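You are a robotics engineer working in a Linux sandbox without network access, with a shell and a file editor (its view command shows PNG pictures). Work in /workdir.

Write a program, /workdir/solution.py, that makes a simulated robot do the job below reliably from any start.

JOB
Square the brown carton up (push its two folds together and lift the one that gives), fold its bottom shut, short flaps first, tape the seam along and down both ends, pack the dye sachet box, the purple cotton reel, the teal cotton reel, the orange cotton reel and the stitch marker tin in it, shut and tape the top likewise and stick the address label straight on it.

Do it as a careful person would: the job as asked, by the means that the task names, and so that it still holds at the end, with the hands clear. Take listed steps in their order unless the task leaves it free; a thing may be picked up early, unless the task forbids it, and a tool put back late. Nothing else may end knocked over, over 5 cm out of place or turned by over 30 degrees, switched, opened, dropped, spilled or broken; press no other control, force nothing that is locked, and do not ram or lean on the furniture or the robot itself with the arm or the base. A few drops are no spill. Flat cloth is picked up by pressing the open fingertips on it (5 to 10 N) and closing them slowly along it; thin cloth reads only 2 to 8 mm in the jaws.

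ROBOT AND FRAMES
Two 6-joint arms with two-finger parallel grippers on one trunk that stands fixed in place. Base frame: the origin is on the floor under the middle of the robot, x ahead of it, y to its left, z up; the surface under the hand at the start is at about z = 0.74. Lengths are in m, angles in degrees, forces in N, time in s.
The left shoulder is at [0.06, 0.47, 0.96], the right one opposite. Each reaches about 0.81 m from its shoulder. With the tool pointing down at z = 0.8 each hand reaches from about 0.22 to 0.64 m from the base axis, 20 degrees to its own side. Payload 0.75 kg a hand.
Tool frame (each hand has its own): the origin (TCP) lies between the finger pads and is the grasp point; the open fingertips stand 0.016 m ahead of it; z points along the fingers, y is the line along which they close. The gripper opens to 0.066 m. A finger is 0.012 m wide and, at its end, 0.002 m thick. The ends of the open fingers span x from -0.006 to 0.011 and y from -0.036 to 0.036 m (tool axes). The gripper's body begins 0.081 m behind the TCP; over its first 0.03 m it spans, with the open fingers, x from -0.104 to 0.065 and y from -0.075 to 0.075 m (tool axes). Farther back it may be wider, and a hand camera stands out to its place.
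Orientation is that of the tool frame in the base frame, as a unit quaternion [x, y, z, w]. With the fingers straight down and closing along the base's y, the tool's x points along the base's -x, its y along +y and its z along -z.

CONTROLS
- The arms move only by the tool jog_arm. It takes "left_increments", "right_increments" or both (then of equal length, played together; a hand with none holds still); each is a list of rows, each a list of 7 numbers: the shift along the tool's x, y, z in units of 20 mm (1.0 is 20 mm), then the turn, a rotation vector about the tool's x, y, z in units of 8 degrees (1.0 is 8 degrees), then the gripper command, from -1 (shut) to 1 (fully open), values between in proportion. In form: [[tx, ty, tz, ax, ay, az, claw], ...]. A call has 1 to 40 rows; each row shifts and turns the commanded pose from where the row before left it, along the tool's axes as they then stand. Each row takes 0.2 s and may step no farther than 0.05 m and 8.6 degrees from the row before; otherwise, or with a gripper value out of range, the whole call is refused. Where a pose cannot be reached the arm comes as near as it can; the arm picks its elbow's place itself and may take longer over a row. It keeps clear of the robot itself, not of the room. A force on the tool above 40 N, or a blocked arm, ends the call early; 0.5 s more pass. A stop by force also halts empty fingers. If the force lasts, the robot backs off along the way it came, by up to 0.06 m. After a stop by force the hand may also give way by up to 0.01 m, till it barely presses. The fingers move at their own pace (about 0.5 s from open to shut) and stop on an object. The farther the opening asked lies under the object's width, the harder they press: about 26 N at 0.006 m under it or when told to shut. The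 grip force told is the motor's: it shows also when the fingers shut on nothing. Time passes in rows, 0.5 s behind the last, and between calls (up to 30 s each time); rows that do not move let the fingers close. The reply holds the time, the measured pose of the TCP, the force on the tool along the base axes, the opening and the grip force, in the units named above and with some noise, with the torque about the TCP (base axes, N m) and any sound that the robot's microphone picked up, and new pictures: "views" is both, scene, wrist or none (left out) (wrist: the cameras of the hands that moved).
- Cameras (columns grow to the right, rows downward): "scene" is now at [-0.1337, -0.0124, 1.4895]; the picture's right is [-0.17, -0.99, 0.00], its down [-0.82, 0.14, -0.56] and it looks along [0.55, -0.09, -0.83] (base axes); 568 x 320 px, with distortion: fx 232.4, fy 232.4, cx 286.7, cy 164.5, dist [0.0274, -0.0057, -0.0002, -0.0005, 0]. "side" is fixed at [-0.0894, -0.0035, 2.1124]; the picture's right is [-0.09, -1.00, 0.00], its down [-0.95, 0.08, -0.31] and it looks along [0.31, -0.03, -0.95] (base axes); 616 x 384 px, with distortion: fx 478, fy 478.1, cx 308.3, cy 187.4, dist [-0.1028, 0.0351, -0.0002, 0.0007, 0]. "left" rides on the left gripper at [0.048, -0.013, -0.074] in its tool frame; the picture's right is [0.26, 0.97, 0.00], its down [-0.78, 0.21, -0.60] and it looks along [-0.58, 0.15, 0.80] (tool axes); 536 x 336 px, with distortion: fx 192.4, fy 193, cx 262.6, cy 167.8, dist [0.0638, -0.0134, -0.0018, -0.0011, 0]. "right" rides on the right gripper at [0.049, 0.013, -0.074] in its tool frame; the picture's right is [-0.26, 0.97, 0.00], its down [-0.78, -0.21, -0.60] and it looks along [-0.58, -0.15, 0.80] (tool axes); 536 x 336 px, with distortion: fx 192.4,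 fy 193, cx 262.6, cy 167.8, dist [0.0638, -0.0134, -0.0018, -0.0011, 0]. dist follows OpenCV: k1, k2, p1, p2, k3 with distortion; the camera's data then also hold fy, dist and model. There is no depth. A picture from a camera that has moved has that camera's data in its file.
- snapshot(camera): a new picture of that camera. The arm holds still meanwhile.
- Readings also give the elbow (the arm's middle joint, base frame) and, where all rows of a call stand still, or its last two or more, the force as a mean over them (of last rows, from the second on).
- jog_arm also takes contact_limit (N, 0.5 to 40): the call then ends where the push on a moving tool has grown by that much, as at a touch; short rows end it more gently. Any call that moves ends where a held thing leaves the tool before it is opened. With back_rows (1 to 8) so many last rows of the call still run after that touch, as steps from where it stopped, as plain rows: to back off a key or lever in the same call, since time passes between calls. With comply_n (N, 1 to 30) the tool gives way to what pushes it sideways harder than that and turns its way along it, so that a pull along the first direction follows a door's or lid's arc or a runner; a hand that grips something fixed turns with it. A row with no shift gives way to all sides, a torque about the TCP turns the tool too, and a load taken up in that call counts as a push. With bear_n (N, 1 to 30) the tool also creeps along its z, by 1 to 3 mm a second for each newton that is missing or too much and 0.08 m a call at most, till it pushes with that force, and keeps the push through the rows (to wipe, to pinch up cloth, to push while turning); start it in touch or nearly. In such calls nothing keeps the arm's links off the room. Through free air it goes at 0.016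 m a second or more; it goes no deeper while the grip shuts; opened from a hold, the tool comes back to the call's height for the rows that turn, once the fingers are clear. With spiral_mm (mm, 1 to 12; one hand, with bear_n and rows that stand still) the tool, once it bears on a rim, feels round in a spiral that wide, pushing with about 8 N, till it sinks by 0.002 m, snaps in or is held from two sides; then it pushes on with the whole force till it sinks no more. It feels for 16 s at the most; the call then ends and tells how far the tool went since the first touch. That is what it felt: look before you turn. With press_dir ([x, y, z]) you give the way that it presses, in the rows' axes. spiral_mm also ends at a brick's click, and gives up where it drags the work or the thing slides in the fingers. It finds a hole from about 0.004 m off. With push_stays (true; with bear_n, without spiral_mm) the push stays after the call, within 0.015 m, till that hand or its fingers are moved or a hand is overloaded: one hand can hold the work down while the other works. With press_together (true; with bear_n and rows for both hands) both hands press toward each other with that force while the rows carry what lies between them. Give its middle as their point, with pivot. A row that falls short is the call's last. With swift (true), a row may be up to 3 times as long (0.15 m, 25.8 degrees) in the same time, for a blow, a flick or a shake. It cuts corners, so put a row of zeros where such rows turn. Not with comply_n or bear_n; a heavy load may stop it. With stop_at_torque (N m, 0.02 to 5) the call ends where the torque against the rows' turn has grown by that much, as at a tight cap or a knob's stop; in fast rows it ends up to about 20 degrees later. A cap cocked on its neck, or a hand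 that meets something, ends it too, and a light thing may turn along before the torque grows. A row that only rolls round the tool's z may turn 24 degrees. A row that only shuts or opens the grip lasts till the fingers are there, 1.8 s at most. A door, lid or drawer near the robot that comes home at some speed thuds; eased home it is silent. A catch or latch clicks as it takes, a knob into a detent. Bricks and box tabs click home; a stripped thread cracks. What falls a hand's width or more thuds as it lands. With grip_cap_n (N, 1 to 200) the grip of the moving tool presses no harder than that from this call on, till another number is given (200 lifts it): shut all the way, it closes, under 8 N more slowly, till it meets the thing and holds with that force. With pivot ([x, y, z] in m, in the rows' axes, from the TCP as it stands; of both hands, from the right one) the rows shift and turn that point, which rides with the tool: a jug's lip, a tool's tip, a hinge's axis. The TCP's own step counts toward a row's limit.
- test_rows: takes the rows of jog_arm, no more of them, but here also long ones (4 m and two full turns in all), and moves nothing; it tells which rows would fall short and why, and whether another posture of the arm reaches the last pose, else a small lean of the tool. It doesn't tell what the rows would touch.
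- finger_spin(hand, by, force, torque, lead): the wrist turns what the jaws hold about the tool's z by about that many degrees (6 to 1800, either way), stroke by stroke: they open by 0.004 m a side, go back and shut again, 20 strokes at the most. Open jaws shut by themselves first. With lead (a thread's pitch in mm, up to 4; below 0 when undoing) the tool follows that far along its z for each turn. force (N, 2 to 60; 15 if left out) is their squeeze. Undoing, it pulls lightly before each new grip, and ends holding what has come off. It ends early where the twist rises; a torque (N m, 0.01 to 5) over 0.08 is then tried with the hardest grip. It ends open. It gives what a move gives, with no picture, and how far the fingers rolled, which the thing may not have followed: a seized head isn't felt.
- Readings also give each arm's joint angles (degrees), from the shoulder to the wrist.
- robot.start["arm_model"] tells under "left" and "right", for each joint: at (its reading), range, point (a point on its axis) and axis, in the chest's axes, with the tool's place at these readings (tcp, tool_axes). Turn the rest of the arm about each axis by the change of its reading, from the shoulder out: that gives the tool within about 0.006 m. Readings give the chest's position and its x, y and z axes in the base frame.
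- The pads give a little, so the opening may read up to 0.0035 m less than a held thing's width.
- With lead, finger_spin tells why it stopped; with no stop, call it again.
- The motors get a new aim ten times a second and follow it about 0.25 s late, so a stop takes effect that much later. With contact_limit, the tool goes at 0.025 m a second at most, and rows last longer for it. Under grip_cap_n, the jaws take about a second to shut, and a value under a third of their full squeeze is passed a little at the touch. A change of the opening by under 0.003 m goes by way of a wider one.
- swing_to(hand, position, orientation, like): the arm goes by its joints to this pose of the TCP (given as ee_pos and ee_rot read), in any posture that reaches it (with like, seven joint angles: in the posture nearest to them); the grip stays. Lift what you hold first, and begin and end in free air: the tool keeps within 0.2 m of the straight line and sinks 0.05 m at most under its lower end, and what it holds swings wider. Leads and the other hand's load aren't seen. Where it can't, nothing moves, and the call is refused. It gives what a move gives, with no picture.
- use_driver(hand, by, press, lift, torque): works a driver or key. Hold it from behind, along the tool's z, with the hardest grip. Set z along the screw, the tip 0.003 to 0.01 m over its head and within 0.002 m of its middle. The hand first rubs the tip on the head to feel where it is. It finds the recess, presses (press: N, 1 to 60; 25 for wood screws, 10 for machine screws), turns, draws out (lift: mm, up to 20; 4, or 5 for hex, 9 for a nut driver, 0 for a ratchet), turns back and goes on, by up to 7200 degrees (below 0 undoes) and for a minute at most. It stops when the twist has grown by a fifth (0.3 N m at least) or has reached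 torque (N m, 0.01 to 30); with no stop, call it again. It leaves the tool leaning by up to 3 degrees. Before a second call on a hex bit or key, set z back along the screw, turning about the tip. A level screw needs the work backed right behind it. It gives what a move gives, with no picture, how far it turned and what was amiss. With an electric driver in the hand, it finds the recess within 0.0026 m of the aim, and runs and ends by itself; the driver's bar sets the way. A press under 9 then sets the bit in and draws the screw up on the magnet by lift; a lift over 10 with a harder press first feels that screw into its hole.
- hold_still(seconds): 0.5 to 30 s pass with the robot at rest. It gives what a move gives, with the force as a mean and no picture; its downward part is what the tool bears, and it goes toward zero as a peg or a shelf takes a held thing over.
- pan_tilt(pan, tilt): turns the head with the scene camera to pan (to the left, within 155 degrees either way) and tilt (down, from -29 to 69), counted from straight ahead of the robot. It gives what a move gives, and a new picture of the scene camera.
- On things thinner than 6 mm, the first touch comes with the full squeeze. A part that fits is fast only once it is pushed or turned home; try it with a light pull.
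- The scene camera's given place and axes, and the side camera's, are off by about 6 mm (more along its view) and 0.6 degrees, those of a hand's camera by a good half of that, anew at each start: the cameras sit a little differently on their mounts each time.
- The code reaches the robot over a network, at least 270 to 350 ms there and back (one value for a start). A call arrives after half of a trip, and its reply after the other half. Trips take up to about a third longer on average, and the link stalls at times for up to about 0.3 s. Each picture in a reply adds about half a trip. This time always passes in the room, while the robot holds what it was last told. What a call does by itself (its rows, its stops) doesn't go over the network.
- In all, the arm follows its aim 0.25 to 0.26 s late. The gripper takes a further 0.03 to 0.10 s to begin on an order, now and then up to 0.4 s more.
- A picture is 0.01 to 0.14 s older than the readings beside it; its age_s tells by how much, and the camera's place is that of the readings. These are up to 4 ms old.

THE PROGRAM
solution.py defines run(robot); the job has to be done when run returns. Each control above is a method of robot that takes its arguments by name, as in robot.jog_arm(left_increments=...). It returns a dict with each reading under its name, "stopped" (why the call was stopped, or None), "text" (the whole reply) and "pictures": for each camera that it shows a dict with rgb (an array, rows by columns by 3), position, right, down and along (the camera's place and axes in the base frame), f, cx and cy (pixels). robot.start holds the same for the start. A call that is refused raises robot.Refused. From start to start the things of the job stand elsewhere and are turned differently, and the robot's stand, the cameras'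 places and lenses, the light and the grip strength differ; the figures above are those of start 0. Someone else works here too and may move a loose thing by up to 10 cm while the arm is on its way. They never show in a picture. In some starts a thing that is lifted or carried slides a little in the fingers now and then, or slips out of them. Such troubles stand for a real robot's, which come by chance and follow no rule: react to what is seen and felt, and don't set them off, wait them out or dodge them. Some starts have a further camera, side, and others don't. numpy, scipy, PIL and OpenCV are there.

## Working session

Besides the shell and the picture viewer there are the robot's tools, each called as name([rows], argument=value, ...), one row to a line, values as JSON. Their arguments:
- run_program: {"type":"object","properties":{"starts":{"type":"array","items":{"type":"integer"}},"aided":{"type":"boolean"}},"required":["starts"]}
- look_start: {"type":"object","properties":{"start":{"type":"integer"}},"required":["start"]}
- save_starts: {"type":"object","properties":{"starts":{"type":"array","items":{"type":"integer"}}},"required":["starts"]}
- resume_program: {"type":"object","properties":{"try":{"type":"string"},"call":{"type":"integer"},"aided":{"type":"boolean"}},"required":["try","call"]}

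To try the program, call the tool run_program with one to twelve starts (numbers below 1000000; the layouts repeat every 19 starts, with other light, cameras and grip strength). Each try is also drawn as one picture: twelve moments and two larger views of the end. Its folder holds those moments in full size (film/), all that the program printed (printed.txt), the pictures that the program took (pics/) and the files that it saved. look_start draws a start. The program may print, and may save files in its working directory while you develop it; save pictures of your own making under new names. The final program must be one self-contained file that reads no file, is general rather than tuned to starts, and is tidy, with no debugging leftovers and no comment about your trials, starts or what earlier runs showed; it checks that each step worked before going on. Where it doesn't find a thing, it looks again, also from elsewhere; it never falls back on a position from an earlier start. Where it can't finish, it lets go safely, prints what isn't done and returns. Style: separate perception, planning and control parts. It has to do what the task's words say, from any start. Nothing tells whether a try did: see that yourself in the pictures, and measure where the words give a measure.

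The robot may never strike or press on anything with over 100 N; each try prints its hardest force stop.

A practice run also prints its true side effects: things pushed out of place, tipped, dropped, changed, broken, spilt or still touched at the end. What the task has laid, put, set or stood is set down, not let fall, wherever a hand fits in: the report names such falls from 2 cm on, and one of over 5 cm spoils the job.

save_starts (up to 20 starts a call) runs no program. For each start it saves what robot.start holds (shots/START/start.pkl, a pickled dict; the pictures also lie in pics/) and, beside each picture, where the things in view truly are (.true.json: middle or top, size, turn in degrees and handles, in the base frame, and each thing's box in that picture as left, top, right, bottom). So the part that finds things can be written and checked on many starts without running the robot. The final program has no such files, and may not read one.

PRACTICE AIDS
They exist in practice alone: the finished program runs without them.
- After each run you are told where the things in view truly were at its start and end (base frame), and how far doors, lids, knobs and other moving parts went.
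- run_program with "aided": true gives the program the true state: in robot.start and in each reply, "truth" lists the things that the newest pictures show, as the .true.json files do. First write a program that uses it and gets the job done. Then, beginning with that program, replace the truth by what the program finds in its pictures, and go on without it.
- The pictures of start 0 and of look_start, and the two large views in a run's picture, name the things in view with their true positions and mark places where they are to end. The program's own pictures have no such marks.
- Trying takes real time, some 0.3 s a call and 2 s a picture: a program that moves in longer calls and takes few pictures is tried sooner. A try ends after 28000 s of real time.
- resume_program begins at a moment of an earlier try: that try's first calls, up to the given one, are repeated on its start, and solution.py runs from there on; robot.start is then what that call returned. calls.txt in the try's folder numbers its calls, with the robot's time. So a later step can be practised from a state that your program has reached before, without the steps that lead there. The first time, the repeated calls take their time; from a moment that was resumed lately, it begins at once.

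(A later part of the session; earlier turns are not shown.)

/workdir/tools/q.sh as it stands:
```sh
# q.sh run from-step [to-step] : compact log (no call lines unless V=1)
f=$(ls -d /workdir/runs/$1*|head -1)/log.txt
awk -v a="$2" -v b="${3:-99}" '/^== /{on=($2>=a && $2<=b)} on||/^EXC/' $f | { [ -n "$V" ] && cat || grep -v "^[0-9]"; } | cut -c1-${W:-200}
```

run_program(starts=[1,2,4,5,6,7], aided=true)

```text
start 1: the program ran to its end; ended at 459 s after 219 calls; force stops 0; side effects: none; picture: runs/074_start1/film.png
truly, at the start (base frame, m): brown carton middle [0.309, -0.041, 0.742], turned -99.0 degrees; dye sachet box middle [0.361, 0.315, 0.755], turned 94.0 degrees; brown carton inside top [0.265, -0.034, 0.818], turned -99.0 degrees; purple cotton reel middle [0.277, 0.151, 0.761], turned -111.0 degrees; teal cotton reel middle [0.248, 0.369, 0.761], turned 143.0 degrees; orange cotton reel middle [0.364, 0.137, 0.761], turned 84.0 degrees; stitch marker tin middle [0.268, 0.247, 0.753], turned 105.0 degrees; address label middle [0.476, 0.234, 0.815], turned -94.0 degrees; brown carton left wall middle [0.315, -0.006, 0.748], turned to 2.0 degrees (shut 90.0, open 0.0); brown carton left bottom flap middle [0.231, 0.007, 0.748], turned to 0.0 degrees (shut 90.0, open 0.0); brown carton front bottom flap middle [0.222, -0.028, 0.742], turned to 0.0 degrees (shut 90.0, open 0.0); brown carton left top flap middle [0.399, -0.019, 0.748], turned to 0.0 degrees (shut 90.0, open 0.0); brown carton front top flap middle [0.397, -0.055, 0.742], turned to 0.0 degrees (shut 90.0, open 0.0); brown carton back wall middle [0.287, -0.189, 0.751], turned to 178.0 degrees (shut 90.0, open 0.0); brown carton back bottom flap middle [0.199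, -0.176, 0.751], turned to 0.0 degrees (shut 90.0, open 0.0); brown carton back top flap middle [0.374, -0.203, 0.751], turned to 0.0 degrees (shut 90.0, open 0.0)
truly, at the end (base frame, m): brown carton middle [0.29, -0.155, 0.866], turned -37.0 degrees; dye sachet box middle [0.361, 0.315, 0.755], turned 94.0 degrees; brown carton inside top [0.336, -0.094, 0.911], turned -37.0 degrees; purple cotton reel middle [0.437, 0.352, 0.761], turned -96.0 degrees; teal cotton reel middle [0.248, 0.369, 0.761], turned 143.0 degrees; orange cotton reel middle [0.346, 0.411, 0.761], turned 100.0 degrees; stitch marker tin middle [0.303, 0.207, 0.753], turned 102.0 degrees; address label middle [0.476, 0.234, 0.815], turned -94.0 degrees; brown carton front bottom flap middle [0.29, -0.155, 0.955], turned to 0.7 degrees (shut 90.0, open 0.0); brown carton back bottom flap middle [0.383, -0.034, 0.955], turned to 0.0 degrees (shut 90.0, open 0.0); brown carton left bottom flap middle [0.277, -0.05, 0.904], turned to 103.4 degrees (shut 90.0, open 0.0); brown carton left wall middle [0.247, -0.027, 0.866], turned to 89.4 degrees (shut 90.0, open 0.0); brown carton right bottom flap middle [0.396, -0.139, 0.904], turned to 103.4 degrees (shut 90.0, open 0.0); brown carton back wall middle [0.383, -0.034, 0.866], turned to 90.6 degrees (shut 90.0, open 0.0); brown carton right wall middle [0.426, -0.162, 0.866], turned to 89.4 degrees (shut 90.0, open 0.0); brown carton left top flap middle [0.247, -0.027, 0.782], turned to 0.0 degrees (shut 90.0, open 0.0)
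truly, parts that move: brown carton left wall turns from 90 (shut) to 0 (open) degrees: 2 at the start, 2 to 135 on the way, 89.4 at the end; brown carton left bottom flap turns from 90 (shut) to 0 (open) degrees: 0 at the start, 0 to 172 on the way, 103.4 at the end; brown carton front bottom flap turns from 90 (shut) to 0 (open) degrees: 0 at the start, 0 to 0.7 on the way, 0.7 at the end; brown carton left top flap turns from 90 (shut) to 0 (open) degrees: 0 at the start, 0 to 0 on the way, 0 at the end; brown carton front top flap turns from 90 (shut) to 0 (open) degrees: 0 at the start, 0 to 0.1 on the way, -0 at the end; brown carton back wall turns from 90 (shut) to 0 (open) degrees: 178 at the start, 45 to 178 on the way, 90.6 at the end; brown carton back bottom flap turns from 90 (shut) to 0 (open) degrees: 0 at the start, 0 to 0 on the way, 0 at the end; brown carton back top flap turns from 90 (shut) to 0 (open) degrees: 0 at the start, 0 to 0 on the way, 0 at the end
Trying again: the stitch marker tin is not where it was.
Trying again: the left arm cannot reach [0.43 0.01 1.03].
Trying again: the left arm cannot reach [0.43 0.01 1.03].
Trying again: the left arm cannot reach [0.43 0.01 1.03].

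start 2: the program ran to its end; ended at 399 s after 183 calls; force stops 0; side effects: none; picture: runs/074_start2/film.png
truly, at the start (base frame, m): brown carton middle [0.374, -0.109, 0.742], turned -90.0 degrees; dye sachet box middle [0.275, 0.239, 0.755], turned -164.0 degrees; brown carton inside top [0.329, -0.109, 0.818], turned -90.0 degrees; purple cotton reel middle [0.298, 0.109, 0.761], turned 97.0 degrees; teal cotton reel middle [0.398, 0.306, 0.761], turned -82.0 degrees; orange cotton reel middle [0.381, 0.105, 0.761], turned -106.0 degrees; stitch marker tin middle [0.467, 0.058, 0.753], turned 30.0 degrees; address label middle [0.462, 0.18, 0.815], turned -90.0 degrees; brown carton left wall middle [0.374, -0.074, 0.748], turned to 2.0 degrees (shut 90.0, open 0.0); brown carton left bottom flap middle [0.289, -0.074, 0.748], turned to 0.0 degrees (shut 90.0, open 0.0); brown carton front bottom flap middle [0.285, -0.109, 0.742], turned to 0.0 degrees (shut 90.0, open 0.0); brown carton left top flap middle [0.459, -0.073, 0.748], turned to 0.0 degrees (shut 90.0, open 0.0); brown carton front top flap middle [0.463, -0.108, 0.742], turned to 0.0 degrees (shut 90.0, open 0.0); brown carton back wall middle [0.375, -0.259, 0.751], turned to 178.0 degrees (shut 90.0, open 0.0); brown carton back bottom flap middle [0.286, -0.259, 0.751], turned to 0.0 degrees (shut 90.0, open 0.0); brown carton back top flap middle [0.464, -0.258, 0.751], turned to 0.0 degrees (shut 90.0, open 0.0)
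truly, at the end (base frame, m): brown carton middle [0.289, -0.148, 0.866], turned -41.0 degrees; dye sachet box middle [0.275, 0.239, 0.755], turned -164.0 degrees; brown carton inside top [0.34, -0.09, 0.911], turned -41.0 degrees; purple cotton reel middle [0.477, 0.298, 0.761], turned 52.0 degrees; teal cotton reel middle [0.398, 0.306, 0.761], turned -82.0 degrees; orange cotton reel middle [0.311, 0.36, 0.761], turned -167.0 degrees; stitch marker tin middle [0.567, 0.3, 0.753], turned 0.0 degrees; address label middle [0.462, 0.18, 0.815], turned -90.0 degrees; brown carton front bottom flap middle [0.289, -0.149, 0.955], turned to -1.3 degrees (shut 90.0, open 0.0); brown carton back bottom flap middle [0.389, -0.031, 0.955], turned to -1.1 degrees (shut 90.0, open 0.0); brown carton left bottom flap middle [0.283, -0.04, 0.904], turned to 103.9 degrees (shut 90.0, open 0.0); brown carton left wall middle [0.255, -0.016, 0.866], turned to 90.8 degrees (shut 90.0, open 0.0); brown carton right bottom flap middle [0.395, -0.139, 0.904], turned to 103.8 degrees (shut 90.0, open 0.0); brown carton back wall middle [0.389, -0.031, 0.866], turned to 89.2 degrees (shut 90.0, open 0.0); brown carton right wall middle [0.423, -0.163, 0.866], turned to 90.8 degrees (shut 90.0, open 0.0); brown carton left top flap middle [0.255, -0.016, 0.782], turned to 0.0 degrees (shut 90.0, open 0.0)
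truly, parts that move: brown carton left wall turns from 90 (shut) to 0 (open) degrees: 2 at the start, 2 to 135 on the way, 90.8 at the end; brown carton left bottom flap turns from 90 (shut) to 0 (open) degrees: 0 at the start, 0 to 172 on the way, 103.9 at the end; brown carton front bottom flap turns from 90 (shut) to 0 (open) degrees: 0 at the start, -1.3 to 0.5 on the way, -1.3 at the end; brown carton left top flap turns from 90 (shut) to 0 (open) degrees: 0 at the start, 0 to 0 on the way, 0 at the end; brown carton front top flap turns from 90 (shut) to 0 (open) degrees: 0 at the start, -0.1 to 0 on the way, -0.1 at the end; brown carton back wall turns from 90 (shut) to 0 (open) degrees: 178 at the start, 45 to 178 on the way, 89.2 at the end; brown carton back bottom flap turns from 90 (shut) to 0 (open) degrees: 0 at the start, -1.1 to 0 on the way, -1.1 at the end; brown carton back top flap turns from 90 (shut) to 0 (open) degrees: 0 at the start, 0 to 0 on the way, 0 at the end
Trying again: the left arm cannot reach [0.42 0.02 1.03].
Trying again: the left arm cannot reach [0.43 0.02 1.03].
Trying again: the left arm cannot reach [0.43 0.02 1.03].

start 4: the program ran to its end; ended at 935 s after 411 calls; force stops 5, the hardest at 46 N; side effects: dye box is still touched; picture: runs/074_start4/film.png
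truly, at the start (base frame, m): dye sachet box middle [0.397, 0.239, 0.755], turned -101.0 degrees; brown carton inside top [0.294, -0.227, 0.818], turned -73.0 degrees; purple cotton reel middle [0.323, -0.002, 0.761], turned -87.0 degrees; teal cotton reel middle [0.276, 0.072, 0.761], turned -81.0 degrees; orange cotton reel middle [0.405, 0.013, 0.761], turned -78.0 degrees; stitch marker tin middle [0.485, 0.241, 0.753], turned 11.0 degrees; address label middle [0.497, 0.077, 0.815], turned -97.0 degrees; brown carton left wall middle [0.327, -0.181, 0.748], turned to 2.0 degrees (shut 90.0, open 0.0); brown carton left top flap middle [0.408, -0.157, 0.748], turned to 0.0 degrees (shut 90.0, open 0.0); brown carton front top flap middle [0.422, -0.189, 0.742], turned to 0.0 degrees (shut 90.0, open 0.0); label feeder middle [0.523, 0.073, 0.777], turned -97.0 degrees; brown carton left bottom flap middle [0.245, -0.205, 0.748], turned to 0.0 degrees (shut 90.0, open 0.0); brown carton front bottom flap middle [0.251, -0.24, 0.742], turned to 0.0 degrees (shut 90.0, open 0.0); brown carton back wall middle [0.379, -0.358, 0.751], turned to 178.0 degrees (shut 90.0, open 0.0); brown carton back top flap middle [0.465, -0.333, 0.751], turned to 0.0 degrees (shut 90.0, open 0.0); brown carton back bottom flap middle [0.294, -0.384, 0.751], turned to 0.0 degrees (shut 90.0, open 0.0)
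truly, at the end (base frame, m): brown carton middle [0.262, 0.0, 0.742], turned -86.0 degrees; dye sachet box middle [0.225, 0.029, 0.913], turned -177.0 degrees; brown carton inside top [0.217, -0.003, 0.818], turned -86.0 degrees; purple cotton reel middle [0.564, 0.186, 0.761], turned -132.0 degrees; teal cotton reel middle [0.582, 0.276, 0.761], turned -66.0 degrees; orange cotton reel middle [0.446, 0.159, 0.761], turned -123.0 degrees; stitch marker tin middle [0.485, 0.241, 0.753], turned 11.0 degrees; address label middle [0.497, 0.077, 0.815], turned -97.0 degrees; brown carton back wall middle [0.262, -0.007, 0.895], turned to 92.6 degrees (shut 90.0, open 0.0); brown carton back bottom flap middle [0.212, -0.01, 0.857], turned to 90.4 degrees (shut 90.0, open 0.0); brown carton left bottom flap middle [0.218, 0.068, 0.817], turned to 102.0 degrees (shut 90.0, open 0.0); brown carton back top flap middle [0.351, -0.001, 0.894], turned to 1.5 degrees (shut 90.0, open 0.0); brown carton left wall middle [0.255, 0.108, 0.819], turned to 87.4 degrees (shut 90.0, open 0.0); brown carton front bottom flap middle [0.212, -0.004, 0.78], turned to 90.5 degrees (shut 90.0, open 0.0); brown carton left top flap middle [0.339, 0.114, 0.819], turned to 0.0 degrees (shut 90.0, open 0.0); brown carton right top flap middle [0.354, -0.11, 0.818], turned to -0.0 degrees (shut 90.0, open 0.0)
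truly, parts that move: brown carton left wall turns from 90 (shut) to 0 (open) degrees: 2 at the start, 2 to 135 on the way, 87.4 at the end; brown carton left top flap turns from 90 (shut) to 0 (open) degrees: 0 at the start, 0 to 0 on the way, 0 at the end; brown carton front top flap turns from 90 (shut) to 0 (open) degrees: 0 at the start, 0 to 1.5 on the way, 1.2 at the end; brown carton left bottom flap turns from 90 (shut) to 0 (open) degrees: 0 at the start, 0 to 172 on the way, 102 at the end; brown carton front bottom flap turns from 90 (shut) to 0 (open) degrees: 0 at the start, -1.4 to 90.7 on the way, 90.5 at the end; brown carton back wall turns from 90 (shut) to 0 (open) degrees: 178 at the start, 45 to 178 on the way, 92.6 at the end; brown carton back top flap turns from 90 (shut) to 0 (open) degrees: 0 at the start, 0 to 2.9 on the way, 1.5 at the end; brown carton back bottom flap turns from 90 (shut) to 0 (open) degrees: 0 at the start, -1.5 to 90.7 on the way, 90.4 at the end
Trying again: the carton did not stay square.
Trying again: stopped in row 39 (right hand): the force on the tool passed its limit at 46 N (the readings are from after the stop).
Trying again: stopped in row 8 (left hand): the force on the tool passed its limit at 41 N (the readings are from after the stop).
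Trying again: stopped in row 9 (left hand): the force on the tool passed its limit at 42 N (the readings are from after the stop).
Trying again: stopped in row 9 (left hand): the force on the tool passed its limit at 42 N (the readings are from after the stop).

start 5: the program ran to its end; ended at 506 s after 238 calls; force stops 0; side effects: none; picture: runs/074_start5/film.png
truly, at the start (base frame, m): dye sachet box middle [0.286, 0.185, 0.755], turned -95.0 degrees; brown carton inside top [0.222, -0.266, 0.818], turned -83.0 degrees; purple cotton reel middle [0.216, -0.069, 0.761], turned -74.0 degrees; teal cotton reel middle [0.415, -0.072, 0.761], turned 74.0 degrees; orange cotton reel middle [0.32, -0.032, 0.761], turned -102.0 degrees; stitch marker tin middle [0.341, 0.087, 0.753], turned 126.0 degrees; address label middle [0.45, 0.11, 0.815], turned -65.0 degrees; label feeder middle [0.473, 0.121, 0.777], turned -65.0 degrees; brown carton left top flap middle [0.346, -0.215, 0.748], turned to 0.0 degrees (shut 90.0, open 0.0); brown carton left wall middle [0.261, -0.226, 0.748], turned to 2.0 degrees (shut 90.0, open 0.0); brown carton front top flap middle [0.354, -0.249, 0.742], turned to 0.0 degrees (shut 90.0, open 0.0); brown carton back top flap middle [0.373, -0.398, 0.751], turned to 0.0 degrees (shut 90.0, open 0.0); brown carton back wall middle [0.285, -0.409, 0.751], turned to 178.0 degrees (shut 90.0, open 0.0); brown carton left bottom flap middle [0.177, -0.236, 0.748], turned to 0.0 degrees (shut 90.0, open 0.0); brown carton front bottom flap middle [0.178, -0.272, 0.742], turned to 0.0 degrees (shut 90.0, open 0.0); brown carton back bottom flap middle [0.197, -0.42, 0.751], turned to 0.0 degrees (shut 90.0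, open 0.0)
truly, at the end (base frame, m): brown carton middle [0.26, -0.162, 0.866], turned -41.0 degrees; dye sachet box middle [0.286, 0.185, 0.755], turned -95.0 degrees; brown carton inside top [0.31, -0.104, 0.911], turned -41.0 degrees; purple cotton reel middle [0.377, 0.223, 0.761], turned -119.0 degrees; teal cotton reel middle [0.574, 0.209, 0.761], turned 29.0 degrees; orange cotton reel middle [0.439, 0.224, 0.761], turned -72.0 degrees; stitch marker tin middle [0.497, 0.239, 0.753], turned 21.0 degrees; address label middle [0.45, 0.11, 0.815], turned -65.0 degrees; brown carton front bottom flap middle [0.26, -0.162, 0.955], turned to 0.3 degrees (shut 90.0, open 0.0); brown carton back bottom flap middle [0.361, -0.046, 0.955], turned to 0.0 degrees (shut 90.0, open 0.0); brown carton left bottom flap middle [0.254, -0.055, 0.904], turned to 103.6 degrees (shut 90.0, open 0.0); brown carton left wall middle [0.226, -0.031, 0.866], turned to 89.9 degrees (shut 90.0, open 0.0); brown carton right bottom flap middle [0.366, -0.153, 0.904], turned to 103.6 degrees (shut 90.0, open 0.0); brown carton back wall middle [0.361, -0.046, 0.866], turned to 90.1 degrees (shut 90.0, open 0.0); brown carton right wall middle [0.395, -0.178, 0.866], turned to 89.9 degrees (shut 90.0, open 0.0); brown carton left top flap middle [0.226, -0.031, 0.782], turned to 0.0 degrees (shut 90.0, open 0.0)
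truly, parts that move: brown carton left top flap turns from 90 (shut) to 0 (open) degrees: 0 at the start, 0 to 0 on the way, 0 at the end; brown carton left wall turns from 90 (shut) to 0 (open) degrees: 2 at the start, 2 to 135 on the way, 89.9 at the end; brown carton front top flap turns from 90 (shut) to 0 (open) degrees: 0 at the start, -0.8 to 0.1 on the way, -0.8 at the end; brown carton back top flap turns from 90 (shut) to 0 (open) degrees: 0 at the start, 0 to 0 on the way, 0 at the end; brown carton back wall turns from 90 (shut) to 0 (open) degrees: 178 at the start, 45 to 178 on the way, 90.1 at the end; brown carton left bottom flap turns from 90 (shut) to 0 (open) degrees: 0 at the start, 0 to 172 on the way, 103.6 at the end; brown carton front bottom flap turns from 90 (shut) to 0 (open) degrees: 0 at the start, 0 to 0.3 on the way, 0.3 at the end; brown carton back bottom flap turns from 90 (shut) to 0 (open) degrees: 0 at the start, 0 to 0 on the way, 0 at the end
Trying again: the left arm cannot reach [ 0.41 -0.01  1.03].
Trying again: the left arm cannot reach [ 0.41 -0.    1.03].
Trying again: the left arm cannot reach [ 0.41 -0.    1.03].

start 6: the program ran to its end; ended at 795 s after 316 calls; force stops 0; side effects: none; picture: runs/074_start6/film.png
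truly, at the start (base frame, m): dye sachet box middle [0.313, 0.285, 0.755], turned -116.0 degrees; brown carton inside top [0.254, -0.166, 0.818], turned -92.0 degrees; purple cotton reel middle [0.429, 0.284, 0.761], turned -66.0 degrees; teal cotton reel middle [0.257, 0.033, 0.761], turned 114.0 degrees; orange cotton reel middle [0.341, 0.02, 0.761], turned 35.0 degrees; stitch marker tin middle [0.298, 0.162, 0.753], turned 166.0 degrees; address label middle [0.47, 0.099, 0.815], turned -81.0 degrees; brown carton left wall middle [0.3, -0.133, 0.748], turned to 2.0 degrees (shut 90.0, open 0.0); brown carton left top flap middle [0.385, -0.136, 0.748], turned to 0.0 degrees (shut 90.0, open 0.0); label feeder middle [0.496, 0.103, 0.777], turned -81.0 degrees; brown carton front top flap middle [0.387, -0.172, 0.742], turned to 0.0 degrees (shut 90.0, open 0.0); brown carton left bottom flap middle [0.215, -0.13, 0.748], turned to 0.0 degrees (shut 90.0, open 0.0); brown carton front bottom flap middle [0.21, -0.165, 0.742], turned to 0.0 degrees (shut 90.0, open 0.0); leaflet middle [0.601, -0.2, 0.873], turned -86.0 degrees; brown carton back wall middle [0.293, -0.318, 0.751], turned to 178.0 degrees (shut 90.0, open 0.0); brown carton back top flap middle [0.382, -0.321, 0.751], turned to 0.0 degrees (shut 90.0, open 0.0)
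truly, at the end (base frame, m): brown carton middle [0.276, -0.169, 0.866], turned -41.0 degrees; dye sachet box middle [0.313, 0.285, 0.755], turned -116.0 degrees; brown carton inside top [0.326, -0.111, 0.911], turned -41.0 degrees; purple cotton reel middle [0.429, 0.284, 0.761], turned -66.0 degrees; teal cotton reel middle [0.384, 0.202, 0.761], turned -171.0 degrees; orange cotton reel middle [0.502, 0.228, 0.761], turned 35.0 degrees; stitch marker tin middle [0.547, 0.307, 0.753], turned -148.0 degrees; address label middle [0.47, 0.099, 0.815], turned -81.0 degrees; brown carton back bottom flap middle [0.356, -0.086, 0.917], turned to 90.7 degrees (shut 90.0, open 0.0); red tape gun middle [0.433, -0.59, 0.769], turned -2.0 degrees; brown carton back wall middle [0.381, -0.057, 0.866], turned to 92.6 degrees (shut 90.0, open 0.0); brown carton left bottom flap middle [0.27, -0.066, 0.904], turned to 103.8 degrees (shut 90.0, open 0.0); brown carton front bottom flap middle [0.301, -0.14, 0.917], turned to 90.6 degrees (shut 90.0, open 0.0); brown carton left wall middle [0.243, -0.04, 0.866], turned to 87.4 degrees (shut 90.0, open 0.0); brown carton back top flap middle [0.381, -0.057, 0.778], turned to 0.3 degrees (shut 90.0, open 0.0); brown carton left top flap middle [0.243, -0.04, 0.782], turned to 0.0 degrees (shut 90.0, open 0.0)
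truly, parts that move: brown carton left wall turns from 90 (shut) to 0 (open) degrees: 2 at the start, 2 to 135 on the way, 87.4 at the end; brown carton left top flap turns from 90 (shut) to 0 (open) degrees: 0 at the start, 0 to 0 on the way, 0 at the end; brown carton front top flap turns from 90 (shut) to 0 (open) degrees: 0 at the start, -2 to 5.1 on the way, 2.5 at the end; brown carton left bottom flap turns from 90 (shut) to 0 (open) degrees: 0 at the start, 0 to 172 on the way, 103.8 at the end; brown carton front bottom flap turns from 90 (shut) to 0 (open) degrees: 0 at the start, -1.4 to 90.7 on the way, 90.6 at the end; brown carton back wall turns from 90 (shut) to 0 (open) degrees: 178 at the start, 45 to 178 on the way, 92.6 at the end; brown carton back top flap turns from 90 (shut) to 0 (open) degrees: 0 at the start, -0.3 to 1.8 on the way, 0.3 at the end; brown carton back bottom flap turns from 90 (shut) to 0 (open) degrees: 0 at the start, -1.5 to 90.7 on the way, 90.7 at the end
Trying again: a pose was out of reach.
Trying again: a pose was out of reach.
Trying again: a pose was out of reach.

start 7: the program ran to its end; ended at 499 s after 222 calls; force stops 0; side effects: none; picture: runs/074_start7/film.png
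truly, at the start (base frame, m): brown carton middle [0.384, -0.147, 0.742], turned -87.0 degrees; dye sachet box middle [0.479, 0.086, 0.755], turned 13.0 degrees; brown carton inside top [0.339, -0.15, 0.818], turned -87.0 degrees; purple cotton reel middle [0.435, 0.207, 0.761], turned 22.0 degrees; teal cotton reel middle [0.33, 0.345, 0.761], turned 56.0 degrees; orange cotton reel middle [0.286, 0.041, 0.761], turned -88.0 degrees; stitch marker tin middle [0.408, 0.306, 0.753], turned 84.0 degrees; address label middle [0.528, 0.201, 0.815], turned -90.0 degrees; brown carton left wall middle [0.381, -0.112, 0.748], turned to 2.0 degrees (shut 90.0, open 0.0); brown carton left bottom flap middle [0.297, -0.117, 0.748], turned to 0.0 degrees (shut 90.0, open 0.0); brown carton front bottom flap middle [0.295, -0.152, 0.742], turned to 0.0 degrees (shut 90.0, open 0.0); brown carton left top flap middle [0.466, -0.107, 0.748], turned to 0.0 degrees (shut 90.0, open 0.0); brown carton front top flap middle [0.472, -0.142, 0.742], turned to 0.0 degrees (shut 90.0, open 0.0); label feeder middle [0.554, 0.201, 0.777], turned -90.0 degrees; brown carton back wall middle [0.392, -0.297, 0.751], turned to 178.0 degrees (shut 90.0, open 0.0); brown carton back bottom flap middle [0.304, -0.302, 0.751], turned to 0.0 degrees (shut 90.0, open 0.0)
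truly, at the end (base frame, m): brown carton middle [0.305, -0.157, 0.866], turned -35.0 degrees; dye sachet box middle [0.423, 0.378, 0.755], turned 0.0 degrees; brown carton inside top [0.349, -0.094, 0.911], turned -35.0 degrees; purple cotton reel middle [0.435, 0.207, 0.761], turned 22.0 degrees; teal cotton reel middle [0.33, 0.345, 0.761], turned 56.0 degrees; orange cotton reel middle [0.513, 0.318, 0.761], turned -88.0 degrees; stitch marker tin middle [0.408, 0.306, 0.753], turned 84.0 degrees; address label middle [0.528, 0.201, 0.815], turned -90.0 degrees; brown carton back bottom flap middle [0.376, -0.066, 0.917], turned to 90.7 degrees (shut 90.0, open 0.0); red tape gun middle [0.424, -0.53, 0.769], turned 13.0 degrees; brown carton back wall middle [0.398, -0.035, 0.866], turned to 92.6 degrees (shut 90.0, open 0.0); brown carton left bottom flap middle [0.289, -0.054, 0.904], turned to 103.7 degrees (shut 90.0, open 0.0); brown carton front bottom flap middle [0.327, -0.126, 0.917], turned to 90.6 degrees (shut 90.0, open 0.0); brown carton left wall middle [0.26, -0.032, 0.866], turned to 87.4 degrees (shut 90.0, open 0.0); brown carton right wall middle [0.443, -0.16, 0.866], turned to 87.4 degrees (shut 90.0, open 0.0); brown carton back top flap middle [0.398, -0.035, 0.778], turned to 0.7 degrees (shut 90.0, open 0.0)
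truly, parts that move: brown carton left wall turns from 90 (shut) to 0 (open) degrees: 2 at the start, 2 to 135 on the way, 87.4 at the end; brown carton left bottom flap turns from 90 (shut) to 0 (open) degrees: 0 at the start, 0 to 172 on the way, 103.7 at the end; brown carton front bottom flap turns from 90 (shut) to 0 (open) degrees: 0 at the start, -1.5 to 90.7 on the way, 90.6 at the end; brown carton left top flap turns from 90 (shut) to 0 (open) degrees: 0 at the start, 0 to 0 on the way, 0 at the end; brown carton front top flap turns from 90 (shut) to 0 (open) degrees: 0 at the start, -0.4 to 0.1 on the way, -0.4 at the end; brown carton back wall turns from 90 (shut) to 0 (open) degrees: 178 at the start, 45 to 178 on the way, 92.6 at the end; brown carton back bottom flap turns from 90 (shut) to 0 (open) degrees: 0 at the start, 0 to 90.7 on the way, 90.7 at the end; brown carton back top flap turns from 90 (shut) to 0 (open) degrees: 0 at the start, 0 to 1.3 on the way, 0.7 at the end
Trying again: a pose was out of reach.
Trying again: a pose was out of reach.
Trying again: a pose was out of reach.
```

```bash
cd /workdir; F='lane\|confirm in\|TEXT heard\|>> roller\|before in\|None 0'; for s in 1 2 5; do echo "--- $s"; grep stations runs/074_start$s/log.txt | cut -c1-220;  W=150 tools/q.sh 074_start$s 1 | grep -v "$F" | grep "carton \|==\|@\|EXC" | head -12; done; for s in 6 7; do echo "--- $s";  grep stations runs/074_start$s/log.txt | cut -c1-220; V=1 W=220 tools/q.sh 074_start$s 6 | grep -v "$F" | head -14; done
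```

```text
--- 1
   stations (array([ 0.316, -0.046]), -99) (array([0.325, 0.03 ]), -90) (array([0.32, 0.  ]), -90) (array([ 0.345, -0.095]), -36) (array([ 0.355, -0.105]), -33)
== 1 square the carton (call 43)
   @ make_room:2141 pick:2125 sight:2046
   carton [ 0.3043 -0.1199  0.7458] -99.2 2.2 [0. 0. 0. 0.]
   carton [ 0.3043 -0.1197  0.7458] -99.2 2.2 [0. 0. 0. 0.]
   carton [ 0.3299 -0.0434  0.7456] -96.1 2.0 [0. 0. 0. 0.]
   carton [ 0.3104 -0.0488  0.7457] -91.1 2.0 [0. 0. 0. 0.]
   carton [ 0.3243 -0.043   0.7455] -90.2 1.9 [0. 0. 0. 0.]
   carton [0.3255 0.018  0.817 ] -90.2 80.7 [0. 0. 0. 0.]
== 2 stand it on its top (call 162)
   carton [ 0.3247 -0.0021  0.8665] -89.1 88.4 [1. 1. 1. 1.]
== 3 fold the bottom's short flaps (call 176)
   carton [ 0.3439 -0.0984  0.8665] -37.6 89.0 [ 0. 98.  1. 98.]
--- 2
   stations (array([ 0.3702, -0.1063]), -89) (array([ 0.335, -0.09 ]), -90) (array([0.31, 0.  ]), -90) (array([ 0.335, -0.085]), -39) (array([ 0.345, -0.085]), -39)
== 1 square the carton (call 43)
   carton [ 0.371  -0.1808  0.7456] -88.9 2.0 [0. 0. 0. 0.]
   carton [ 0.3363 -0.1665  0.7454] -90.9 1.8 [0. 0. 0. 0.]
   carton [ 0.3402 -0.1009  0.8171] -90.9 81.0 [0. 0. 0. 0.]
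== 2 stand it on its top (call 127)
   carton [ 0.3093 -0.0011  0.8665] -87.9 87.0 [1. 2. 1. 2.]
== 3 fold the bottom's short flaps (call 140)
   carton [ 0.3347 -0.0869  0.8665] -40.8 90.4 [-1. 98. -1. 98.]
== 4 fold the bottom's long flaps (call 156)
   @ fold_long_flaps:2251 bend_long_flaps:2243 approach:1937
   carton [ 0.3349 -0.0868  0.8665] -41.0 91.0 [-2. 98. -1. 98.]
   @ fold_long_flaps:2251 bend_long_flaps:2243 approach:1937
--- 5
   stations (array([ 0.2751, -0.2633]), -83) (array([ 0.325, -0.19 ]), -90) (array([ 0.3 , -0.01]), -90) (array([ 0.32 , -0.105]), -39) (array([ 0.335, -0.075]), -42)
== 1 square the carton (call 43)
   carton [ 0.2836 -0.3373  0.7459] -83.0 2.2 [0. 0. 0. 0.]
   carton [ 0.3226 -0.2633  0.7458] -83.7 2.1 [0. 0. 0. 0.]
   carton [ 0.3388 -0.2703  0.7459] -86.8 2.2 [0. 0. 0. 0.]
   carton [ 0.3293 -0.263   0.7458] -90.3 2.1 [0. 0. 0. 0.]
   carton [ 0.3339 -0.203   0.817 ] -92.0 80.6 [0. 0. 0. 0.]
== 2 stand it on its top (call 183)
   carton [ 0.302  -0.0108  0.8665] -89.9 88.0 [1. 1. 1. 1.]
== 3 fold the bottom's short flaps (call 197)
   carton [ 0.3186 -0.1079  0.8665] -41.0 89.6 [-0. 98.  2. 98.]
== 4 fold the bottom's long flaps (call 211)
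   @ fold_long_flaps:2251 bend_long_flaps:2243 approach:1937
--- 6
   stations (array([ 0.2989, -0.164 ]), -92) (array([ 0.325, -0.15 ]), -90) (array([ 0.3 , -0.01]), -90) (array([ 0.32 , -0.105]), -39) (array([ 0.335, -0.075]), -42)
EXC Failure a pose was out of reach @ tape:2303 put_back:2111 move:1769 _play:1853 _recover:1865
--- 7
   stations (array([ 0.3824, -0.1463]), -87) (array([ 0.365, -0.11 ]), -90) (array([0.31, 0.  ]), -90) (array([ 0.345, -0.095]), -33) (array([ 0.355, -0.105]), -33)
EXC Failure a pose was out of reach @ let_go:1954 move:1769 _play:1853 _recover:1865
```

```bash
cd /workdir; F='lane\|confirm in\|TEXT heard\|>> roller\|before in\|None 0'; W=170 tools/q.sh 074_start4 1 7 | grep -v "$F" | grep -v "reel\|tin\|dye" | head -60; grep -h "gun again" runs/074*/log.txt
```

```text
== 1 square the carton (call 43)
   carton [ 0.3615 -0.2801  0.7461] -72.6 2.4 [0. 0. 0. 0.]
      touch r 0.5
   carton [ 0.3424 -0.2513  0.746 ] -92.5 2.3 [0. 0. 0. 0.]
      touch r 2.1
   carton [ 0.3352 -0.2454  0.7462] -91.8 2.5 [0. 0. 0. 0.]
      touch l -0.3 r 2.6
   carton [ 0.3194 -0.2249  0.758 ] -92.0 11.6 [0. 0. 0. 0.]
PRINT Trying again: the carton did not stay square.
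   @ square:2198
   carton [ 0.3308 -0.2275  0.7462] -90.5 2.5 [0. 0. 0. 0.]
   carton [ 0.331  -0.2277  0.7462] -90.6 2.4 [0. 0. 0. 0.]
      touch r 2.4
   carton [ 0.3383 -0.2484  0.7459] -90.2 2.2 [0. 0. 0. 0.]
      touch l -0.3 r 2.4
   carton [ 0.3431 -0.1844  0.8169] -91.6 80.1 [0. 0. 0. 0.]
== 2 stand it on its top (call 188)
   carton [0.3043 0.0017 0.8665] -88.4 84.1 [1. 1. 0. 1.]
== 3 fold the bottom's short flaps (call 203)
   carton [ 0.3414 -0.0909  0.8665] -35.9 88.7 [ 0. 98. -1. 98.]
== 4 fold the bottom's long flaps (call 217)
   carton [ 0.3461 -0.0885  0.8665] -35.7 85.8 [45. 98. 46. 98.]
== 5 tape the bottom (call 230)
    tape gun ([0.466, -0.598], 2) 0.82
      gun again 0.73 [0.002 1.25 ]
      gun fit [-0.0055 -0.0005 -0.0069  0.1166  0.706  -0.035 ] [52, 43] 0.9789473684210527
    tape gun ([0.471, -0.601], 2) 0.42
   carton [ 0.3503 -0.0914  0.8665] -34.1 86.3 [90. 90. 90. 90.]
   tape [1. 1. 1.]
== 6 turn the carton upright (call 280)
    TEXT stopped in row 39 (right hand): the force on the tool passed its limit at 46 N (the readings are from after the stop); the commanded pose is now the measured one
PRINT Trying again: stopped in row 39 (right hand): the force on the tool passed its limit at 46 N (the readings are from after the stop).
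   @ turn_upright:2219 turn_over:2205 move:1769
   carton [0.2846 0.0129 0.792 ] -87.7 92.1 [0. 3. 1. 0.]
== 7 open the top wide (call 301)
   carton [0.2563 0.0107 0.792 ] -85.1 90.2 [-37.   5. -51.   0.]
EXC Failure stopped in row 8 (left hand): the force on the tool passed its limit at 43 N (the readings are from after the stop) @ pack:2152 set_down:2099 move:1769 _play:
      gun again 0.73 [0.002 1.25 ]
      gun again 0.73 [0.002 1.25 ]
      gun again 0.70 [0.002 0.   ]
      gun again 0.70 [0.003 0.   ]
      gun again 0.69 [0.002 1.25 ]
```

```bash
cd /workdir; F='lane\|confirm in\|TEXT heard\|>> roller\|before in\|None 0'; V=1 W=250 tools/q.sh 074_start4 6 7 | grep -v "$F" | head -24; for s in 6 7; do echo "--- $s"; V=1 W=260 tools/q.sh 074_start$s 5 | grep -v "$F" | grep -B6 -A3 "out of reach" | head -12; done
```

```text
== 6 turn the carton upright (call 280)
282 t662 approach:1938 jog_ | l [ 0.218 -0.002  0.916] e[-1  0  0] r0.5 | r [ 0.484 -0.181  0.915] e[ 2  0 -1] r0.5
283 t663 approach:1939 jog_ | l [ 0.231 -0.01   0.867] e[0 0 1] r0.3 | r [ 0.473 -0.174  0.869] e[ 4 -2  3] r0.7
284 t665 approach:1940 jog_ | r [ 0.469 -0.172  0.864] e[-1  1 -2] r0.2
286 t668 turn_over:2204 jog_ | l [ 0.242 -0.022  0.889] e[-1 -3  3] r0.7 F[-5  2 -7] T0.37 | r [ 0.454 -0.158  0.887] e[-3  6  1] r0.2 F[12  2 -5] T0.36
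287 t677 turn_over:2205 jog_ | l [0.337 0.126 0.979] e[ 27  -4 148] r133.3 F[-1  3  2] T0.13 | r [ 0.335 -0.128  0.973] e[ 25   2 142] r132.5 F[ 0 -1  0] T0.28
288 t686 turn_over:2205 jog_ | l [0.312 0.112 0.905] e[  2 -17  75] r5.4 F[ 0 -1  1] T0.21 | r [ 0.304 -0.12   0.892] e[-6  9 61] r3.3 F[ 4  2 -6] T0.24
    TEXT stopped in row 39 (right hand): the force on the tool passed its limit at 46 N (the readings are from after the stop); the commanded pose is now the measured one
289 t687 turn_over:2205 swin | l [0.311 0.112 0.906] e[0 0 0] r0.2
290 t688 turn_over:2205 swin | r [ 0.305 -0.12   0.892] e[1 0 0] r0.3
PRINT Trying again: stopped in row 39 (right hand): the force on the tool passed its limit at 46 N (the readings are from after the stop).
   @ turn_upright:2219 turn_over:2205 move:1769
291 t690 let_go:1951 jog_ | l [0.312 0.112 0.906] e[0 0 1] r0.2
292 t691 let_go:1951 jog_ | r [ 0.305 -0.12   0.893] e[1 0 1] r0.3
293 t693 let_go:1954 jog_ | l [0.311 0.124 0.996] e[0 0 2] r0.3
294 t695 let_go:1954 jog_ | r [ 0.305 -0.133  0.983] e[1 0 2] r0.5
297 t705 look_at:2074 jog_ | l [0.299 0.579 1.061] e[-1 -1  1] r0.1 | r [ 0.3   -0.579  1.062] e[0 1 2] r0.2
   carton [0.2846 0.0129 0.792 ] -87.7 92.1 [0. 3. 1. 0.]
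== 7 open the top wide (call 301)
303 t720 approach:1938 jog_ | l [0.222 0.015 0.976] e[ 1 -1  2] r0.6 o0.0000 | r [0.35  0.009 0.975] e[1 1 1] r0.1 o0.0000
304 t722 approach:1939 jog_ | l [0.222 0.016 0.923] e[ 1 -1  1] r0.3 o0.0000 | r [0.35  0.009 0.923] e[1 0 1] r0.3 o0.0000
306 t728 bend_long_flaps:2245 jog_ | l [0.148 0.016 0.867] e[-2  2 -5] r1.2 F[ 1 -1  4] T0.27 o0.0000 | r [0.423 0.008 0.867] e[ 3 -3 -6] r0.8 F[-6 -6  2] T0.25 o0.0000
307 t730 bend_long_flaps:2246 jog_ | l [0.165 0.013 0.969] e[-1 -1  2] r0.2 o0.0000 | r [0.404 0.012 0.968] e[1 1 1] r0.1 o0.0000
308 t732 look_at:2074 jog_ | l [0.166 0.013 0.972] e[-1 -2  5] r0.5 | r [0.404 0.012 0.968] e[1 1 1] r0.1
--- 6
202 t476 roll:2275 jog_ | r [0.152 0.055 1.151] e[ 0 -1  1] r0.8 o0.0236
205 t483 tape:2302 jog_ | l [ 0.386 -0.019  0.987] e[-1 -1  4] r0.7
207 t495 set_down:2099 jog_ | r [ 0.363 -0.6    0.775] e[ 1 -1  2] r0.6 o0.0217
208 t496 set_down:2101 jog_ | r [ 0.361 -0.599  0.761] e[-1  0  0] r0.4 o0.0217
209 t499 set_down:2104 jog_ | r [ 0.361 -0.599  0.76 ] e[ 0  1 -1] r0.1
210 t500 put_back:2111 jog_ | r [ 0.342 -0.599  0.788] e[ 57  -1 -52] r0.9
    TEXT right hand out of reach, approached as far as the arm can: row 3 (row 3: the arm would meet the robot's body; short by 0.004 m and 0.0 degrees)
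211 t502 put_back:2111 swin | l [ 0.387 -0.019  0.996] e[0 0 1] r0.3
212 t503 put_back:2111 swin | r [ 0.343 -0.599  0.789] e[0 1 1] r0.2
PRINT Trying again: a pose was out of reach.
   @ tape:2303 put_back:2111 move:1769
213 t504 let_go:1951 jog_ | r [ 0.343 -0.599  0.789] e[1 1 1] r0.2
--- 7
200 t458 roll:2275 jog_ | r [0.161 0.047 1.149] e[0 0 2] r0.6 o0.0226
203 t466 tape:2302 jog_ | l [ 0.401 -0.007  0.989] e[ 0 -2  5] r0.7
205 t477 set_down:2099 jog_ | r [ 0.362 -0.563  0.777] e[2 0 4] r1.0 o0.0216
206 t478 set_down:2101 jog_ | r [ 0.36  -0.562  0.763] e[0 1 2] r0.8 o0.0216
207 t481 set_down:2104 jog_ | r [ 0.36  -0.561  0.763] e[0 1 2] r1.0
208 t482 put_back:2111 jog_ | r [ 0.339 -0.569  0.79 ] e[ 52  12 -50] r0.4
    TEXT right hand out of reach, approached as far as the arm can: row 3 (row 3: the arm would meet the robot's body; short by 0.003 m and 0.0 degrees)
209 t483 put_back:2111 swin | l [ 0.401 -0.007  0.995] e[0 0 0] r0.0
210 t484 put_back:2111 swin | r [ 0.338 -0.569  0.79 ] e[-1  0  0] r0.2
PRINT Trying again: a pose was out of reach.
   @ tape:2303 put_back:2111 move:1769
211 t486 let_go:1951 jog_ | r [ 0.338 -0.57   0.79 ] e[0 0 0] r0.2
```

View /workdir/runs/074_start4/film.png

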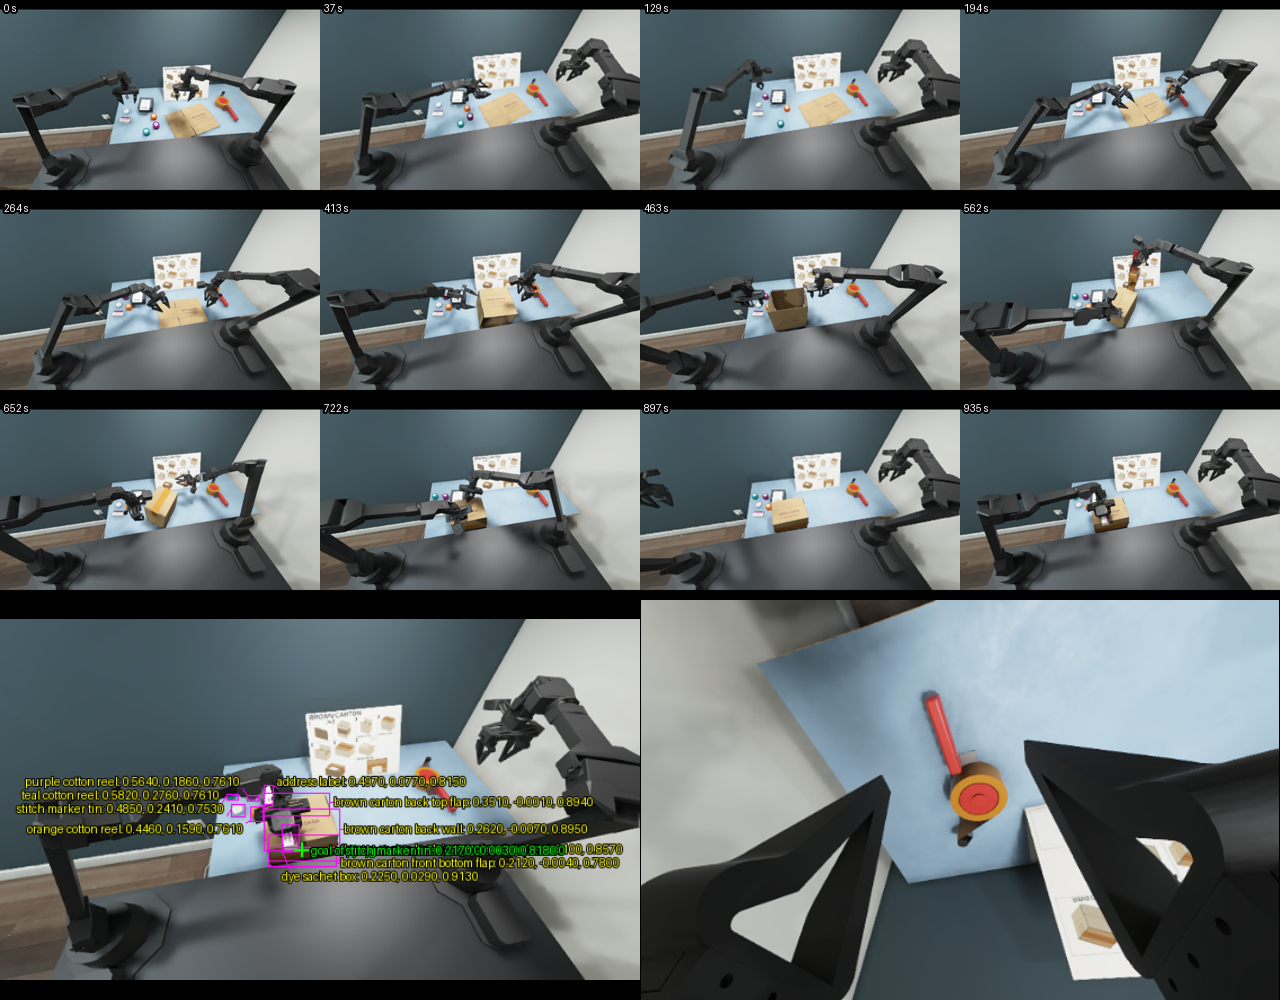

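```bash
cd /workdir; cat tools/mk.py; echo "CALL_ROWS=8" > /tmp/x.py; python3 tools/mk.py from=074_start4:6 stop=7 tries=1 watch=scene extra=/tmp/x.py
```

```text
# mk.py [final] [stop=N] [watch=scene|both] [from=RUN:STEP] [extra=file] -> solution.py
import sys,glob,pickle,base64,py_compile
o=dict(a.split('=') if '=' in a else (a,1) for a in sys.argv[1:])
src=''.join(open(f).read() for f in sorted(glob.glob('/workdir/dev/src/[1-5]_*.py')))
if 'final' in o: src=''.join(l for l in src.splitlines(True) if '#DEV' not in l)
else:
    st=None
    if 'from' in o:
        r,k=o['from'].split(':'); run=glob.glob(f'/workdir/runs/{r}*')[0]; D=pickle.load(open(run+'/log.pkl','rb')); m=dict(k=99,n=D['log'][-1]['n'],name='end',job=D['job']) if k=='end' else D['marks'][int(k)]
        st=base64.b64encode(pickle.dumps(m)).decode(); print('resume',run.split('/')[-1],'call',m['n'],'step',m['name'])
    src+=open('/workdir/dev/harness.py').read()+f"\nSTOP={o.get('stop',99)}\nTRIES={o.get('tries',6)}\nWATCH={o.get('watch')!r}\nSTATE={st!r}\n"
    if 'extra' in o: src+=open(o['extra']).read()
open('/workdir/solution.py','w').write(src); py_compile.compile('/workdir/solution.py',doraise=True)
resume 074_start4 call 280 step turn the carton upright
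```

resume_program(try="074_start4", call=280, aided=true)

```text
start 4: the program ran to its end; ended at 715 s after 30 calls; force stops 0; side effects: none; picture: runs/075_start4/film.png
truly, at the start (base frame, m): dye sachet box middle [0.397, 0.239, 0.755], turned -101.0 degrees; brown carton inside top [0.294, -0.227, 0.818], turned -73.0 degrees; purple cotton reel middle [0.323, -0.002, 0.761], turned -87.0 degrees; teal cotton reel middle [0.276, 0.072, 0.761], turned -81.0 degrees; orange cotton reel middle [0.405, 0.013, 0.761], turned -78.0 degrees; stitch marker tin middle [0.485, 0.241, 0.753], turned 11.0 degrees; address label middle [0.497, 0.077, 0.815], turned -97.0 degrees; brown carton left wall middle [0.327, -0.181, 0.748], turned to 2.0 degrees (shut 90.0, open 0.0); brown carton left top flap middle [0.408, -0.157, 0.748], turned to 0.0 degrees (shut 90.0, open 0.0); brown carton front top flap middle [0.422, -0.189, 0.742], turned to 0.0 degrees (shut 90.0, open 0.0); label feeder middle [0.523, 0.073, 0.777], turned -97.0 degrees; brown carton left bottom flap middle [0.245, -0.205, 0.748], turned to 0.0 degrees (shut 90.0, open 0.0); brown carton front bottom flap middle [0.251, -0.24, 0.742], turned to 0.0 degrees (shut 90.0, open 0.0); brown carton back wall middle [0.379, -0.358, 0.751], turned to 178.0 degrees (shut 90.0, open 0.0); brown carton back top flap middle [0.465, -0.333, 0.751], turned to 0.0 degrees (shut 90.0, open 0.0); brown carton back bottom flap middle [0.294, -0.384, 0.751], turned to 0.0 degrees (shut 90.0, open 0.0)
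truly, at the end (base frame, m): brown carton middle [0.393, -0.004, 0.792], turned -93.0 degrees; dye sachet box middle [0.397, 0.239, 0.755], turned -101.0 degrees; brown carton inside top [0.316, 0.0, 0.748], turned -93.0 degrees; purple cotton reel middle [0.564, 0.186, 0.761], turned -132.0 degrees; teal cotton reel middle [0.582, 0.276, 0.761], turned -66.0 degrees; orange cotton reel middle [0.446, 0.159, 0.761], turned -123.0 degrees; stitch marker tin middle [0.485, 0.241, 0.753], turned 11.0 degrees; address label middle [0.497, 0.077, 0.815], turned -97.0 degrees; brown carton right top flap middle [0.31, -0.115, 0.877], turned to -0.0 degrees (shut 90.0, open 0.0); brown carton left top flap middle [0.322, 0.109, 0.877], turned to 0.0 degrees (shut 90.0, open 0.0); brown carton back top flap middle [0.239, -0.002, 0.881], turned to 0.1 degrees (shut 90.0, open 0.0); brown carton right wall middle [0.309, -0.115, 0.792], turned to 87.4 degrees (shut 90.0, open 0.0); brown carton left wall middle [0.322, 0.109, 0.792], turned to 87.4 degrees (shut 90.0, open 0.0); brown carton front top flap middle [0.392, -0.004, 0.881], turned to 1.1 degrees (shut 90.0, open 0.0); brown carton back wall middle [0.239, -0.002, 0.792], turned to 92.6 degrees (shut 90.0, open 0.0); brown carton left bottom flap middle [0.321, 0.071, 0.752], turned to 100.3 degrees (shut 90.0, open 0.0)
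truly, parts that move: brown carton left wall turns from 90 (shut) to 0 (open) degrees: 2 at the start, 2 to 135 on the way, 87.4 at the end; brown carton left top flap turns from 90 (shut) to 0 (open) degrees: 0 at the start, 0 to 0 on the way, 0 at the end; brown carton front top flap turns from 90 (shut) to 0 (open) degrees: 0 at the start, -0.4 to 3.9 on the way, 1.1 at the end; brown carton left bottom flap turns from 90 (shut) to 0 (open) degrees: 0 at the start, 0 to 172 on the way, 100.3 at the end; brown carton front bottom flap turns from 90 (shut) to 0 (open) degrees: 0 at the start, -2.9 to 90.7 on the way, 90.5 at the end; brown carton back wall turns from 90 (shut) to 0 (open) degrees: 178 at the start, 45 to 178 on the way, 92.6 at the end; brown carton back top flap turns from 90 (shut) to 0 (open) degrees: 0 at the start, -1.1 to 2.5 on the way, 0.1 at the end; brown carton back bottom flap turns from 90 (shut) to 0 (open) degrees: 0 at the start, -1.5 to 90.7 on the way, 90.4 at the end
```

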